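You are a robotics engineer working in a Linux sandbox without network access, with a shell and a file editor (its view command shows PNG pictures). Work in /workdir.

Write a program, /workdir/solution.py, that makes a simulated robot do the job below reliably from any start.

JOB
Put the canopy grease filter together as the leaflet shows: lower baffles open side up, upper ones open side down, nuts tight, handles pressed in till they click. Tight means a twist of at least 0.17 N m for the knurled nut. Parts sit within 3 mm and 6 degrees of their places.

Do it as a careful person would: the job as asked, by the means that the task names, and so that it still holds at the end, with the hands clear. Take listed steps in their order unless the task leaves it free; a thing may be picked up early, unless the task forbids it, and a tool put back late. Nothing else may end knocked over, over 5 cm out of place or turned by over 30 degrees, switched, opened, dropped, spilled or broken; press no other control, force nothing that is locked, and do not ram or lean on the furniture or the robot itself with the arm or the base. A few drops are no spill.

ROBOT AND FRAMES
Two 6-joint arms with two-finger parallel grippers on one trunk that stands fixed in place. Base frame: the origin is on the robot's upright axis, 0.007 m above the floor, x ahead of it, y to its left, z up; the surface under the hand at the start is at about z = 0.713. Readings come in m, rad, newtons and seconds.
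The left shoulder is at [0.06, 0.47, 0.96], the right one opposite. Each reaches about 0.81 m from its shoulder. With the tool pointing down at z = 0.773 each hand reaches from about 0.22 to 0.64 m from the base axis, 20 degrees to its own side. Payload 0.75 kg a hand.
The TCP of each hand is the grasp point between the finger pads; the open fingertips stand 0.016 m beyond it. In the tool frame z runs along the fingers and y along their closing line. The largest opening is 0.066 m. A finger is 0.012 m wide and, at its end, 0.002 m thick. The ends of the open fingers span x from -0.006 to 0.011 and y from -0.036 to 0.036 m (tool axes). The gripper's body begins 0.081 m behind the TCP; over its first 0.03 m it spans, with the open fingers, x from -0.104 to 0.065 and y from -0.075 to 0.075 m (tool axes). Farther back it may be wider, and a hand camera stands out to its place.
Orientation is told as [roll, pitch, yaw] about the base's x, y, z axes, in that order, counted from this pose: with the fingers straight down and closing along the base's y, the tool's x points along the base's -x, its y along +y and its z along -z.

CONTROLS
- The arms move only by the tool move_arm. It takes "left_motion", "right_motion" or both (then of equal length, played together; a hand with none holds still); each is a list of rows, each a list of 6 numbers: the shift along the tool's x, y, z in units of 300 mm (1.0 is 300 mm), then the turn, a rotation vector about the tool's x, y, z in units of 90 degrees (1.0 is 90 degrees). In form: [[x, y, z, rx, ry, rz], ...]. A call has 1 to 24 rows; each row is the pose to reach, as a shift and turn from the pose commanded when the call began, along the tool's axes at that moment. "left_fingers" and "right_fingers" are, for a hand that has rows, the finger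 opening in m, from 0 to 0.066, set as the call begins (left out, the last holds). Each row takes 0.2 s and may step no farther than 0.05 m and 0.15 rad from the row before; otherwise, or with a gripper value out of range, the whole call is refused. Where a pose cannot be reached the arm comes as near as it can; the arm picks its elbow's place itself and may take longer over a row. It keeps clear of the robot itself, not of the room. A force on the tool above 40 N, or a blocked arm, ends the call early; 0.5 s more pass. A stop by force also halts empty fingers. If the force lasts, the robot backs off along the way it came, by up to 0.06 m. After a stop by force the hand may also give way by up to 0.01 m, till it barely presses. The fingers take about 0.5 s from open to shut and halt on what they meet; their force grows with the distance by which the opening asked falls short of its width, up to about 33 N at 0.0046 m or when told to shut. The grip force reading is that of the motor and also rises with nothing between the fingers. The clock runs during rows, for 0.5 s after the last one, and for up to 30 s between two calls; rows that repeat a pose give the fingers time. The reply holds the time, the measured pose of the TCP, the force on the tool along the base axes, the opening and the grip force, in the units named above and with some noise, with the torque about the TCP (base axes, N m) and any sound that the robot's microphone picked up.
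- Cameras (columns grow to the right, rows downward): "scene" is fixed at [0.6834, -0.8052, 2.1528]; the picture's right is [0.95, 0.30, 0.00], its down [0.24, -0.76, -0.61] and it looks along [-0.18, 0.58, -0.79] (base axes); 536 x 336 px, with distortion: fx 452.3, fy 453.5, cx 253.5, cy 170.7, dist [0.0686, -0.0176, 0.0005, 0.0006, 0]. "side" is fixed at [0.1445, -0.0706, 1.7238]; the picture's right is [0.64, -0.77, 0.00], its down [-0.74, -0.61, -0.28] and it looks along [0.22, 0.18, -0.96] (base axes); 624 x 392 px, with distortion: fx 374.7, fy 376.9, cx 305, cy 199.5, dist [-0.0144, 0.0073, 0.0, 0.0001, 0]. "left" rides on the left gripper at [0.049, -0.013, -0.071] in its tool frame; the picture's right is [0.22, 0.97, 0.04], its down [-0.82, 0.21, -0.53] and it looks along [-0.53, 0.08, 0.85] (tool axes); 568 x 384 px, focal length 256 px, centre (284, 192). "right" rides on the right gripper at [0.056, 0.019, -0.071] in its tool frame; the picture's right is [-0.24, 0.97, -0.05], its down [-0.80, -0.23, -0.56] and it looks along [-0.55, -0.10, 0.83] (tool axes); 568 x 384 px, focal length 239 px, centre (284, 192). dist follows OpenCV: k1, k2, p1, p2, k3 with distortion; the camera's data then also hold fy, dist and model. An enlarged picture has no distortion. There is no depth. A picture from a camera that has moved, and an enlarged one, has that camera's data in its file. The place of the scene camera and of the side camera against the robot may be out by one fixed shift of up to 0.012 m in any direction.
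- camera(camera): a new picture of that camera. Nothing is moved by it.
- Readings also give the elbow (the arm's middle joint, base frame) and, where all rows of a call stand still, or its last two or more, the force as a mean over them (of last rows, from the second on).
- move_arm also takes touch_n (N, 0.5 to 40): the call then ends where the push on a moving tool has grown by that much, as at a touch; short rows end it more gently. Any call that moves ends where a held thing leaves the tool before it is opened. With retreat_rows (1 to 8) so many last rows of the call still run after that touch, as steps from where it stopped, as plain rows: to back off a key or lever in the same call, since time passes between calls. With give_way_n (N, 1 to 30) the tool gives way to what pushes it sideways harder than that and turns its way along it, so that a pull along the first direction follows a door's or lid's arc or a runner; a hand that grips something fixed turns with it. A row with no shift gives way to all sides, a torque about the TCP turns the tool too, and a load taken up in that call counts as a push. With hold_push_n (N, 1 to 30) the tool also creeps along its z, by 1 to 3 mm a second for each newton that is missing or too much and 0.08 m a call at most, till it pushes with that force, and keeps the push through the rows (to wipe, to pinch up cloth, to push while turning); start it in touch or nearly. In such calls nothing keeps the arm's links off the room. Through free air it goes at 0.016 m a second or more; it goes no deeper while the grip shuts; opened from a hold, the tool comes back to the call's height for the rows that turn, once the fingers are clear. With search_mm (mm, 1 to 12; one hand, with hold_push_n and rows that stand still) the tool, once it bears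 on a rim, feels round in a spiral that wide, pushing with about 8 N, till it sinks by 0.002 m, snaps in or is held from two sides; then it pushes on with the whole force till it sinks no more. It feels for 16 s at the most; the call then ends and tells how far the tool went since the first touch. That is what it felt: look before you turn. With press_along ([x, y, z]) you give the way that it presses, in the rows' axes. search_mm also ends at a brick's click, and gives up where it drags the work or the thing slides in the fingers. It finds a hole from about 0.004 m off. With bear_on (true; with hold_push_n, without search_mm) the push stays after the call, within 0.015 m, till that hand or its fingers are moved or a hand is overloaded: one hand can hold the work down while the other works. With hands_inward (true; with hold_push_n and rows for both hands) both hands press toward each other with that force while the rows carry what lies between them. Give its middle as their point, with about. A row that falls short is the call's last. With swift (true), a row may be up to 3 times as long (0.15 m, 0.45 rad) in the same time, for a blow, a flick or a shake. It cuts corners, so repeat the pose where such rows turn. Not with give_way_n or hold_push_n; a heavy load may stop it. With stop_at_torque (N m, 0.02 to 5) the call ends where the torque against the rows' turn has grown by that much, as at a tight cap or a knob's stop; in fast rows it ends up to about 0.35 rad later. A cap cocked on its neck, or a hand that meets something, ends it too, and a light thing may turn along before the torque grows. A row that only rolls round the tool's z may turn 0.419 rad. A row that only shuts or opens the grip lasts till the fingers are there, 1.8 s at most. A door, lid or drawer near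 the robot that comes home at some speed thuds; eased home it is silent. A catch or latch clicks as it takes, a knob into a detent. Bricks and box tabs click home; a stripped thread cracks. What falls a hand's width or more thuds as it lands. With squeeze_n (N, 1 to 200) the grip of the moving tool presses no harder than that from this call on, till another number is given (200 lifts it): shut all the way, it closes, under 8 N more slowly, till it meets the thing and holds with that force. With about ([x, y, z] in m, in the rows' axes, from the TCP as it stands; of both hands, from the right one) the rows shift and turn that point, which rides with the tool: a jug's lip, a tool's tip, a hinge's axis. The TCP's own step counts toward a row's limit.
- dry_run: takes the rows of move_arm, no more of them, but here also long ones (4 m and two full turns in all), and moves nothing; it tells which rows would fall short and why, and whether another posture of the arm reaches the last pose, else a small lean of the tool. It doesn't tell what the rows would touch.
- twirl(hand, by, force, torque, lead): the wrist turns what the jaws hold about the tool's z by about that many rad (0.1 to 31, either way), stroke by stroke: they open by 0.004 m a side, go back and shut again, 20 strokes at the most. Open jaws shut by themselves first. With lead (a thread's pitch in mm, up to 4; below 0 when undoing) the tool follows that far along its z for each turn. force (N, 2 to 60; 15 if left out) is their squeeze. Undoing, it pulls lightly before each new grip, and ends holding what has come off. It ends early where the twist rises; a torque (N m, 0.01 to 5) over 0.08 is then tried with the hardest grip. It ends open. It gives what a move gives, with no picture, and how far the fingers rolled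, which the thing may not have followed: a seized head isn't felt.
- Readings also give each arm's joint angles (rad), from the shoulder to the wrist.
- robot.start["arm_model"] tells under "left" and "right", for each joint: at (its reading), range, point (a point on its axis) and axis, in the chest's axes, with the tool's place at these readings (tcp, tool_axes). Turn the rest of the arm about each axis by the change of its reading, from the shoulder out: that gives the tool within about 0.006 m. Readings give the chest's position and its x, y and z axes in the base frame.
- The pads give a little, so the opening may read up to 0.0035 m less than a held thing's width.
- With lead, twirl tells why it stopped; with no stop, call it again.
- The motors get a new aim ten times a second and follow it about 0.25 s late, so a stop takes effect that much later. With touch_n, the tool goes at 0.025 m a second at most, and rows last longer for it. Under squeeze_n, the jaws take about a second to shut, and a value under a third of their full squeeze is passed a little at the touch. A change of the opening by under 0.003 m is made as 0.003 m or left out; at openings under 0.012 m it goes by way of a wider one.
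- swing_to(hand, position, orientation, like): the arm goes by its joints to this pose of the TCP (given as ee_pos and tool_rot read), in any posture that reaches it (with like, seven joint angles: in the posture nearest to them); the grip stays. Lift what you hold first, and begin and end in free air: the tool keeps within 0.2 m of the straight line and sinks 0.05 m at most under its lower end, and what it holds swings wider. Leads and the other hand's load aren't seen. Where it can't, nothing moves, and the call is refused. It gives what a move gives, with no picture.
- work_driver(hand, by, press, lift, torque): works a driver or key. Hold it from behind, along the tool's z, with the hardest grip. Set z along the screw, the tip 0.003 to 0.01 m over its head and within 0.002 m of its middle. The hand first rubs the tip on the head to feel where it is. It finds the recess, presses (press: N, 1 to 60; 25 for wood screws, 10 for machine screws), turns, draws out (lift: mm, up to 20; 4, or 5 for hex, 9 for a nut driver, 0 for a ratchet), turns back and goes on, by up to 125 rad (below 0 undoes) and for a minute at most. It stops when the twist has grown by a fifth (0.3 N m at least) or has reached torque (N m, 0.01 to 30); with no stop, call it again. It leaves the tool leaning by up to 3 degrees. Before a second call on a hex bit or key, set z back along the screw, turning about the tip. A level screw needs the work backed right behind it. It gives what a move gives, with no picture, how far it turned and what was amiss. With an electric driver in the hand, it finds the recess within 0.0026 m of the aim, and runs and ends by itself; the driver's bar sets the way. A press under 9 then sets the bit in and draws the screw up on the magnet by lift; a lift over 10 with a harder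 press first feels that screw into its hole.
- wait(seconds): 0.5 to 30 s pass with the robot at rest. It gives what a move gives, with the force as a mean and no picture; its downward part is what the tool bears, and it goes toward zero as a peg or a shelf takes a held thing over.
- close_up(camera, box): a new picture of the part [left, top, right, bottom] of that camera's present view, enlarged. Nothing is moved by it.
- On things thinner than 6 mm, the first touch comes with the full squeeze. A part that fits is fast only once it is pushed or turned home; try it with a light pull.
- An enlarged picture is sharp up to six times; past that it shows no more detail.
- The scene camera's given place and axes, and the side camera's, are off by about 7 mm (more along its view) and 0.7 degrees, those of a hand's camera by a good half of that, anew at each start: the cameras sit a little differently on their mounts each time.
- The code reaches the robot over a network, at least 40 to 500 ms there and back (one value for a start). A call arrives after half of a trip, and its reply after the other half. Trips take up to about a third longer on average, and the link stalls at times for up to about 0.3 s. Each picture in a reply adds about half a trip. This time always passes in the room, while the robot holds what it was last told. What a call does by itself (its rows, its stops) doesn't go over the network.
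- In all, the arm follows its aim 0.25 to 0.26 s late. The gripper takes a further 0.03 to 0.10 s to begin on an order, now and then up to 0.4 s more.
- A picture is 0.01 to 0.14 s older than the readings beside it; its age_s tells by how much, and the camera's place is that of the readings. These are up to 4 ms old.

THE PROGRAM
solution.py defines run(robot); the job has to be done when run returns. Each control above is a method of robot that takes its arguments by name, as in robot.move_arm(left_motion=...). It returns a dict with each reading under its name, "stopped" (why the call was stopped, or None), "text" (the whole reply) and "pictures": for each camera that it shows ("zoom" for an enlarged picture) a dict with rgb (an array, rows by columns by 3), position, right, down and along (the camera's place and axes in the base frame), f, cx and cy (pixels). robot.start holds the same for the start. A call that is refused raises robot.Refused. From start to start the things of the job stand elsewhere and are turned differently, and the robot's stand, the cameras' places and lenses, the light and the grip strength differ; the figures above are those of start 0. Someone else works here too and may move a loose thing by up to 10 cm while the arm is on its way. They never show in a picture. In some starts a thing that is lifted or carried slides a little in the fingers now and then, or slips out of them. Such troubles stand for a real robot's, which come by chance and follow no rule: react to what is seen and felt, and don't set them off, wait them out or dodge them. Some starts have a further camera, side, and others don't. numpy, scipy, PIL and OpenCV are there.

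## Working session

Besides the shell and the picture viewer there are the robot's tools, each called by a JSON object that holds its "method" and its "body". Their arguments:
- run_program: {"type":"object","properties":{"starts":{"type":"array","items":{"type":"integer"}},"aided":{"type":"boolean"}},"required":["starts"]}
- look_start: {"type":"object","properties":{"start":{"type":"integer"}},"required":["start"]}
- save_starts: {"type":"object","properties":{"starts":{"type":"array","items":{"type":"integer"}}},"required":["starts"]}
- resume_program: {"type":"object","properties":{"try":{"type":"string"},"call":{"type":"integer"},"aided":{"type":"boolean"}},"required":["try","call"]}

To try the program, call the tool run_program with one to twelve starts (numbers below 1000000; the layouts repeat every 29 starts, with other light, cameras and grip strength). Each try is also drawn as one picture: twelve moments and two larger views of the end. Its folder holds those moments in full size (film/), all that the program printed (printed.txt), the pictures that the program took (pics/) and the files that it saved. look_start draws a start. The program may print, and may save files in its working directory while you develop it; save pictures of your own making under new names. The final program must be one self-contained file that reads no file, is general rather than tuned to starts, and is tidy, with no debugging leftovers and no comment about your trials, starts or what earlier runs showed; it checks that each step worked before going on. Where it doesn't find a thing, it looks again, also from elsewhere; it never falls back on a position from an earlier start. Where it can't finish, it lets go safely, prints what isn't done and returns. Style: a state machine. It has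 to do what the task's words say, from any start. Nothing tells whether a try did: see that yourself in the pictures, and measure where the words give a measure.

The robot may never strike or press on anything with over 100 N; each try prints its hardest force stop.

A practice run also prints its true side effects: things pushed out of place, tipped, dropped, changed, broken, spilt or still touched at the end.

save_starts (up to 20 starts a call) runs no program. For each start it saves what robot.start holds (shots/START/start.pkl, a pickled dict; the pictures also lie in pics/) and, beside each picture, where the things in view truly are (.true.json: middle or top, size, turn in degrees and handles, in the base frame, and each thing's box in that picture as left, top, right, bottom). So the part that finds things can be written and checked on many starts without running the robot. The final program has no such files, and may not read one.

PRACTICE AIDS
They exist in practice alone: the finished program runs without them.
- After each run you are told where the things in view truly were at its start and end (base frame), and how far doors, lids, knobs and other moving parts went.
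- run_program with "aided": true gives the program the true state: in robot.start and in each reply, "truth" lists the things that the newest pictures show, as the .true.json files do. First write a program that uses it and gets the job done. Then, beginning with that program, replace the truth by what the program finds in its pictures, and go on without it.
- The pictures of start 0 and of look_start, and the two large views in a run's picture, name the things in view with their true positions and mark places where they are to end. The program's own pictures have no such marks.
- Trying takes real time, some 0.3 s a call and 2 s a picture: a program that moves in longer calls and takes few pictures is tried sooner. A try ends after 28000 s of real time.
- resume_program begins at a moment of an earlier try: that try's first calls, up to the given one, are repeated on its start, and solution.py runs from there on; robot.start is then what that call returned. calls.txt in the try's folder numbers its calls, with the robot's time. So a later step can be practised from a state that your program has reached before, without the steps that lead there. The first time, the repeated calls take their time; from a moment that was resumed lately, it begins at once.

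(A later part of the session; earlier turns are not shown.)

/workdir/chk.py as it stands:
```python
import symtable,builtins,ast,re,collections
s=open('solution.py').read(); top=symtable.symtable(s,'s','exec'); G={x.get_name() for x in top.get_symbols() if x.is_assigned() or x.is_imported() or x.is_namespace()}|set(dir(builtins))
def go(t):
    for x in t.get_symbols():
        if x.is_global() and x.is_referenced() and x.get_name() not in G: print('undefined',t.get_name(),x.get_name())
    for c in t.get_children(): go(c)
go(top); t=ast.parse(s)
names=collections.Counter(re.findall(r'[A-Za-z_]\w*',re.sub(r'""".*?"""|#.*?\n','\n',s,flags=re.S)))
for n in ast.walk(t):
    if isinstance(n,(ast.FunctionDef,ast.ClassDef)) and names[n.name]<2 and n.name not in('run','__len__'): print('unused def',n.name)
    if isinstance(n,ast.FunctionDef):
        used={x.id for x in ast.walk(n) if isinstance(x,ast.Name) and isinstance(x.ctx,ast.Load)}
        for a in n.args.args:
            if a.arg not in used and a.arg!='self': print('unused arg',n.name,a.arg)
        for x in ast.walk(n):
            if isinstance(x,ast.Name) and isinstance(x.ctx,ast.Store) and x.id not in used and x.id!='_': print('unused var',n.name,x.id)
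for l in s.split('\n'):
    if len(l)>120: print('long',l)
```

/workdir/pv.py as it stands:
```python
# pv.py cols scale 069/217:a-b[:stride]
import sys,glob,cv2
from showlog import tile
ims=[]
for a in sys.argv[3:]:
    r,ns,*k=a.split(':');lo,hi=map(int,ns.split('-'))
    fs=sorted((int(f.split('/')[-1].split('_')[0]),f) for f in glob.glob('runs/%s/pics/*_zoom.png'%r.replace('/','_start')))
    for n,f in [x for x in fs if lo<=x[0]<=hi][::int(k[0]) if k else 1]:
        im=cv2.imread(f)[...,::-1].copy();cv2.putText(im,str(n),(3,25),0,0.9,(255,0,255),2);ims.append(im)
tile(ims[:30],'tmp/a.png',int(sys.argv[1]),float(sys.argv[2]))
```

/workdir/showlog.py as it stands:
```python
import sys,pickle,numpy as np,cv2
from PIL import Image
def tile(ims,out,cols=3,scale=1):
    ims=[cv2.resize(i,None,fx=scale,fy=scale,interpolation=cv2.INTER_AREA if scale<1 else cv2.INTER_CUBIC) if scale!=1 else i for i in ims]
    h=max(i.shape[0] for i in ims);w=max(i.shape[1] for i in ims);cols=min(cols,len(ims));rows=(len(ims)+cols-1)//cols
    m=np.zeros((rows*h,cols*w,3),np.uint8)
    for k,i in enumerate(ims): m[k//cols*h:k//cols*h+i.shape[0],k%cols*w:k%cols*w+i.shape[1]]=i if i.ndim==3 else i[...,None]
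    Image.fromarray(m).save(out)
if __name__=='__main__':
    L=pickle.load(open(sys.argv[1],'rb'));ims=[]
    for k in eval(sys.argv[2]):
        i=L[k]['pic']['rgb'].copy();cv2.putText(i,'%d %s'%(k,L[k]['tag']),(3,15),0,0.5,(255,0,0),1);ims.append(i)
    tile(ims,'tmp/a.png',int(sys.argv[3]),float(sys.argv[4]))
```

View /workdir/tmp/b.png

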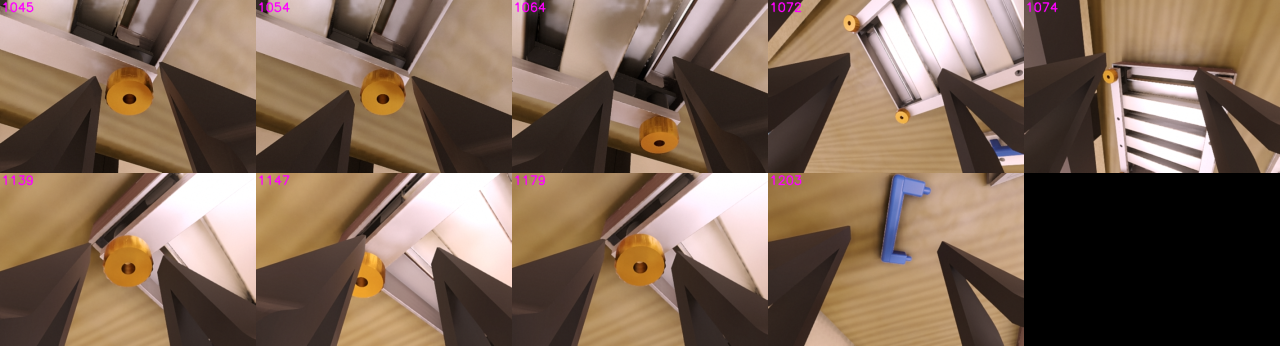

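View /workdir/tmp/a.png

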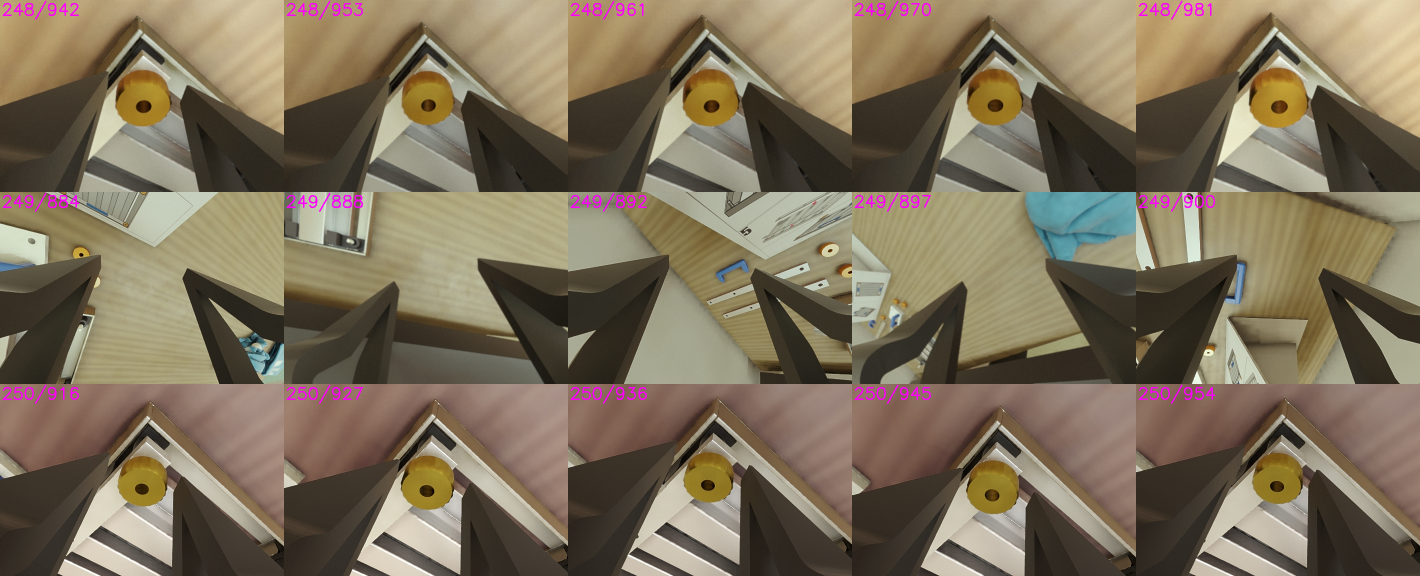

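```bash
cd /workdir; for s in 248 249 250; do echo "== $s"; cat runs/074_start$s/printed.txt; ls -l --time-style=full-iso -t runs/074_start$s/pics | grep png | head -3; done; for s in 242 243 244 245 247 251 253; do ls -l --time-style=full-iso runs/074_start$s/film.png; done; free -m
python - <<'EOF'
import glob,cv2
from showlog import tile
ims=[]
for s in (248,249,250):
    fs=sorted((int(f.split('/')[-1].split('_')[0]),f) for f in glob.glob('runs/074_start%d/pics/*_zoom.png'%s))
    for n,f in fs[-5:]:
        im=cv2.imread(f)[...,::-1].copy();cv2.putText(im,'%d/%d'%(s,n),(3,30),0,1.1,(255,0,255),2);ims.append(im)
tile(ims,'tmp/a.png',5,0.5)
EOF
```

```text
== 248
Setback: the handle is not where it was
-rw-r--r-- 1 agent agent 286017 1970-01-01 00:00:00.000000000 +0000 000_left.png
-rw-r--r-- 1 agent agent 282761 1970-01-01 00:00:00.000000000 +0000 000_right.png
-rw-r--r-- 1 agent agent 257696 1970-01-01 00:00:00.000000000 +0000 000_scene.png
== 249
Setback: the baffle has slipped out of the fingers
Setback: the baffle has slipped out of the fingers
Setback: the baffle has slipped out of the fingers
Setback: the baffle has slipped out of the fingers
Setback: the baffle is not where it was
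Setback: the baffle is not where it was
Setback: the baffle does not lie in its seat
Setback: the baffle is not where it was
-rw-r--r-- 1 agent agent 271565 1970-01-01 00:00:00.000000000 +0000 000_left.png
-rw-r--r-- 1 agent agent 284409 1970-01-01 00:00:00.000000000 +0000 000_right.png
-rw-r--r-- 1 agent agent 240653 1970-01-01 00:00:00.000000000 +0000 000_scene.png
== 250
Setback: the comb is not where it was
Setback: the nut has slipped out of the fingers
-rw-r--r-- 1 agent agent 286444 1970-01-01 00:00:00.000000000 +0000 000_left.png
-rw-r--r-- 1 agent agent 285885 1970-01-01 00:00:00.000000000 +0000 000_right.png
-rw-r--r-- 1 agent agent 245853 1970-01-01 00:00:00.000000000 +0000 000_scene.png
-rw-r--r-- 1 agent agent 1495929 1970-01-01 00:00:00.000000000 +0000 runs/074_start242/film.png
-rw-r--r-- 1 agent agent 1460742 1970-01-01 00:00:00.000000000 +0000 runs/074_start243/film.png
-rw-r--r-- 1 agent agent 1519464 1970-01-01 00:00:00.000000000 +0000 runs/074_start244/film.png
-rw-r--r-- 1 agent agent 1514793 1970-01-01 00:00:00.000000000 +0000 runs/074_start245/film.png
-rw-r--r-- 1 agent agent 1436282 1970-01-01 00:00:00.000000000 +0000 runs/074_start247/film.png
-rw-r--r-- 1 agent agent 1564173 1970-01-01 00:00:00.000000000 +0000 runs/074_start251/film.png
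-rw-r--r-- 1 agent agent 1364847 1970-01-01 00:00:00.000000000 +0000 runs/074_start253/film.png
               total        used        free      shared  buff/cache   available
Mem:            3984         398        3542          13         323        3586
Swap:              0           0           0
```

View /workdir/tmp/a.png

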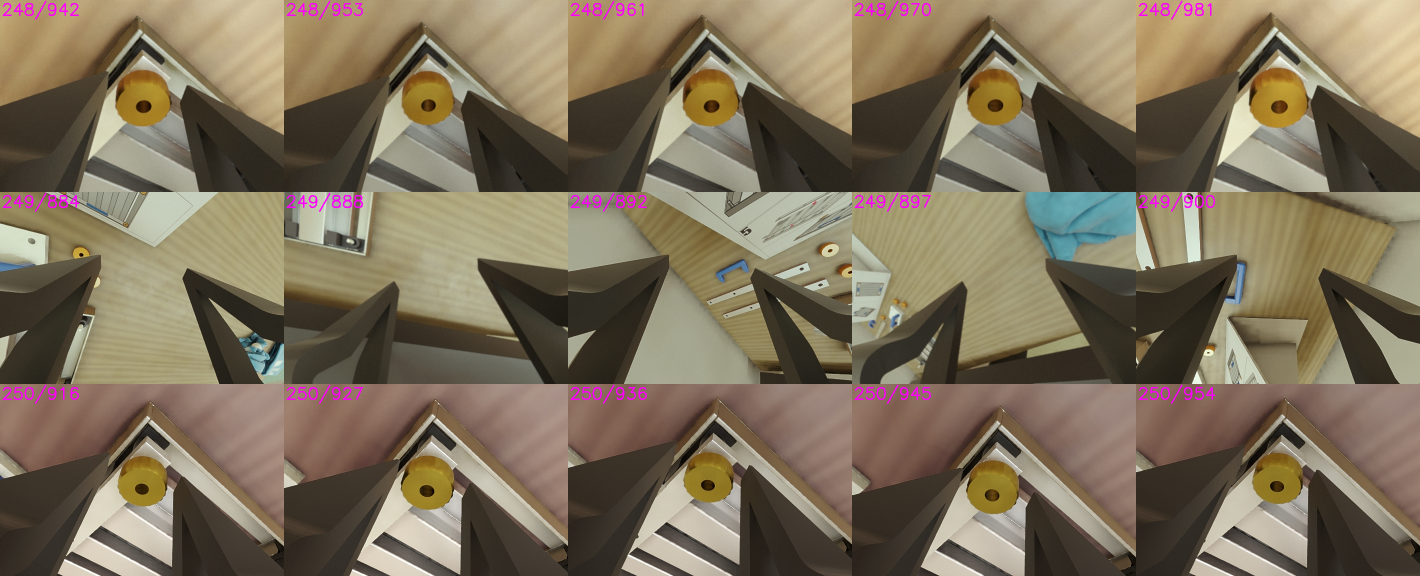

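{"method": "run_program", "body": {"starts": [248,249,250]}}

```text
start 248: the program ran to its end; ended at 1821 s after 1044 calls; force stops 0; side effects: none; picture: runs/076_start248/film.png
truly, at the start (base frame, m): 
truly, at the end (base frame, m): filter frame middle [0.382, 0.196, 0.737], turned -95.0 degrees; baffle middle [0.379, 0.148, 0.722], turned -95.0 degrees; baffle middle [0.387, 0.243, 0.722], turned -95.0 degrees; baffle middle [0.375, 0.1, 0.722], turned -95.0 degrees; baffle middle [0.383, 0.196, 0.722], turned -95.0 degrees; baffle middle [0.391, 0.291, 0.722], turned -95.0 degrees; baffle middle [0.389, 0.268, 0.741], turned 86.0 degrees; baffle middle [0.377, 0.125, 0.741], turned 85.0 degrees; baffle middle [0.381, 0.172, 0.741], turned 85.0 degrees; baffle middle [0.385, 0.22, 0.741], turned 85.0 degrees; spacer comb middle [0.298, 0.203, 0.739], turned -95.0 degrees; clamp bar middle [0.467, 0.19, 0.752], turned -95.0 degrees; spacer comb middle [0.467, 0.189, 0.739], turned 85.0 degrees; clamp bar middle [0.297, 0.203, 0.752], turned -95.0 degrees; filter handle middle [0.467, 0.19, 0.767], turned 85.0 degrees; filter handle middle [0.297, 0.203, 0.767], turned 85.0 degrees
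Setback: the fingers don't get round the strip
Setback: the handle is not where it was
Setback: the nut sits askew in the fingers
The filter is put together.

start 249: the program ran to its end; ended at 2367 s after 1081 calls; force stops 0; side effects: none; picture: runs/076_start249/film.png
truly, at the start (base frame, m): 
truly, at the end (base frame, m): filter frame middle [0.352, 0.202, 0.753], turned -87.0 degrees; baffle middle [0.357, 0.106, 0.738], turned -87.0 degrees; baffle middle [0.355, 0.154, 0.738], turned -87.0 degrees; baffle middle [0.351, 0.251, 0.738], turned 93.0 degrees; baffle middle [0.347, 0.299, 0.738], turned -87.0 degrees; baffle middle [0.353, 0.202, 0.738], turned -87.0 degrees; baffle middle [0.351, 0.226, 0.757], turned 93.0 degrees; baffle middle [0.353, 0.178, 0.757], turned 92.0 degrees; baffle middle [0.356, 0.13, 0.757], turned 93.0 degrees; baffle middle [0.349, 0.274, 0.757], turned 93.0 degrees; spacer comb middle [0.268, 0.198, 0.755], turned -87.0 degrees; clamp bar middle [0.437, 0.206, 0.768], turned -87.0 degrees; spacer comb middle [0.437, 0.206, 0.755], turned -87.0 degrees; clamp bar middle [0.268, 0.198, 0.768], turned -87.0 degrees; filter handle middle [0.268, 0.198, 0.783], turned 92.0 degrees; filter handle middle [0.437, 0.206, 0.783], turned 93.0 degrees
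Setback: the baffle does not lie in its seat
The filter is put together.

start 250: the program ran to its end; ended at 2177 s after 1117 calls; force stops 0; side effects: none; picture: runs/076_start250/film.png
truly, at the start (base frame, m): 
truly, at the end (base frame, m): filter frame middle [0.362, 0.184, 0.749], turned -92.0 degrees; baffle middle [0.364, 0.232, 0.734], turned -92.0 degrees; baffle middle [0.36, 0.137, 0.734], turned -92.0 degrees; baffle middle [0.363, 0.184, 0.734], turned -92.0 degrees; baffle middle [0.358, 0.089, 0.734], turned 88.0 degrees; baffle middle [0.366, 0.28, 0.734], turned 88.0 degrees; baffle middle [0.364, 0.208, 0.753], turned 87.0 degrees; baffle middle [0.36, 0.16, 0.753], turned 88.0 degrees; baffle middle [0.359, 0.112, 0.753], turned 88.0 degrees; baffle middle [0.365, 0.256, 0.753], turned 88.0 degrees; spacer comb middle [0.277, 0.188, 0.751], turned 88.0 degrees; clamp bar middle [0.277, 0.188, 0.764], turned -92.0 degrees; spacer comb middle [0.447, 0.181, 0.751], turned 88.0 degrees; clamp bar middle [0.447, 0.181, 0.764], turned -92.0 degrees; filter handle middle [0.277, 0.188, 0.779], turned 89.0 degrees; filter handle middle [0.447, 0.181, 0.779], turned 88.0 degrees
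Setback: the baffle does not lie in its seat
Setback: the baffle does not lie in its seat
Setback: the baffle does not lie in its seat
The filter is put together.
```

```bash
cd /workdir && python pv.py 6 0.45 074/249:640-900:3
```

```text
(no output)
```

View /workdir/tmp/a.png

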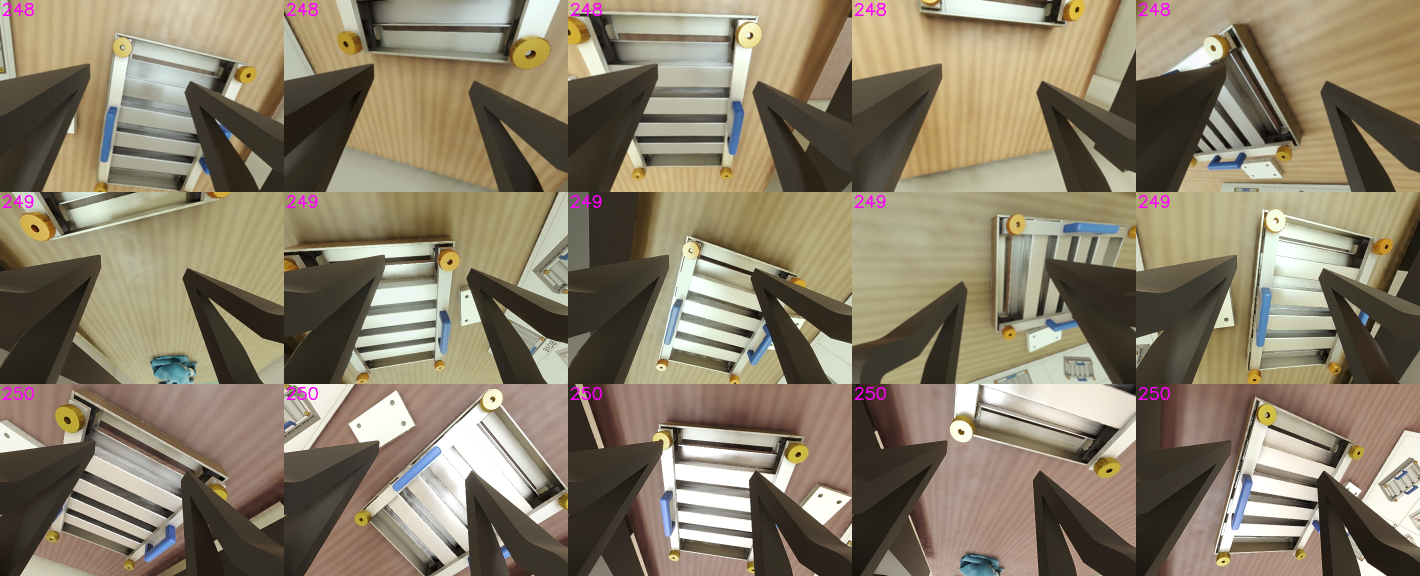

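```bash
cd /workdir; cmp solution.py runs/076_start250/solution.py && cmp solution.py runs/074_start242/solution.py && echo same; python chk.py; cat runs/07[456]_start{242,243,244,245,247,251,253,277,278,279}/printed.txt runs/076_start*/printed.txt 2>/dev/null | sort | uniq -c | sort -rn
python - <<'EOF'
import glob,cv2
from showlog import tile
ims=[]
for s in (248,249,250):
    fs=sorted((int(f.split('/')[-1].split('_')[0]),f) for f in glob.glob('runs/076_start%d/pics/*_zoom.png'%s))
    for n,f in fs[-5:]:
        im=cv2.imread(f)[...,::-1].copy();cv2.putText(im,str(s),(3,30),0,1.1,(255,0,255),2);ims.append(im)
tile(ims,'tmp/a.png',5,0.5)
EOF
```

```text
same
     13 The filter is put together.
      6 Setback: the baffle does not lie in its seat
      5 Setback: the baffle is not where it was
      4 Setback: the baffle has slipped out of the fingers
      2 Setback: the nut has slipped out of the fingers
      2 Setback: the handle is not where it was
      1 Setback: the nut sits askew in the fingers
      1 Setback: the nut is not on its stud
      1 Setback: the handle can't be taken that way
      1 Setback: the frame is not where it was
      1 Setback: the fingers don't get round the strip
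      1 Setback: the baffle is not between the fingers
      1 Setback: the baffle does not go in
```

View /workdir/tmp/a.png

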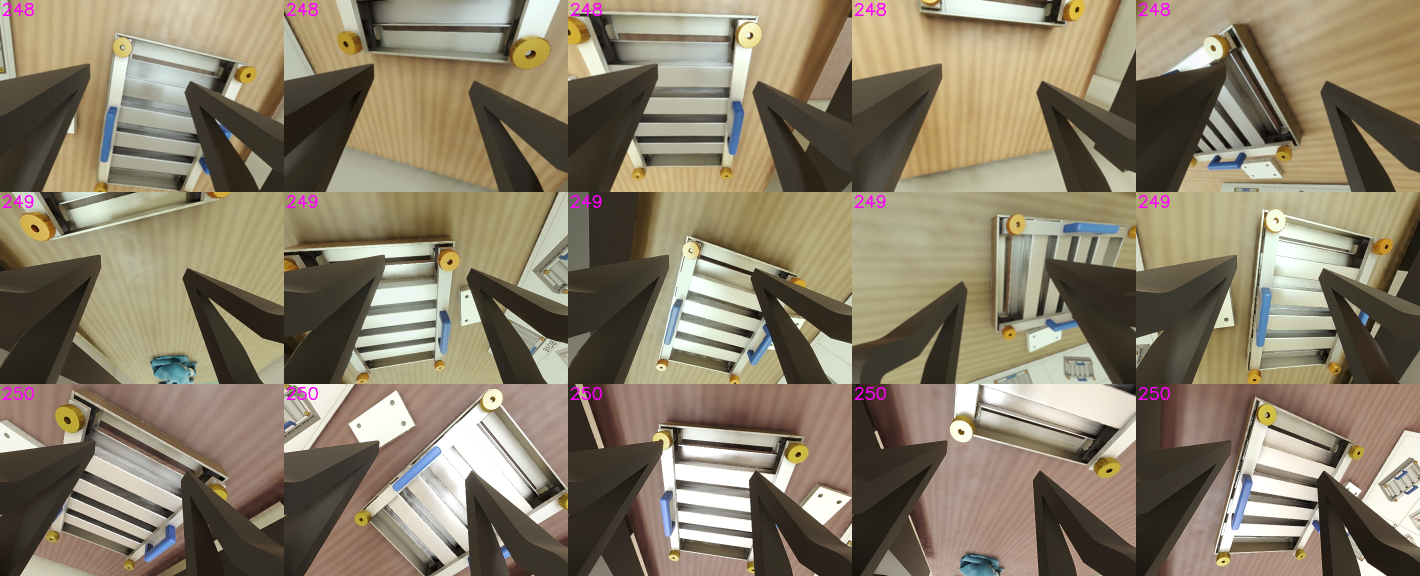

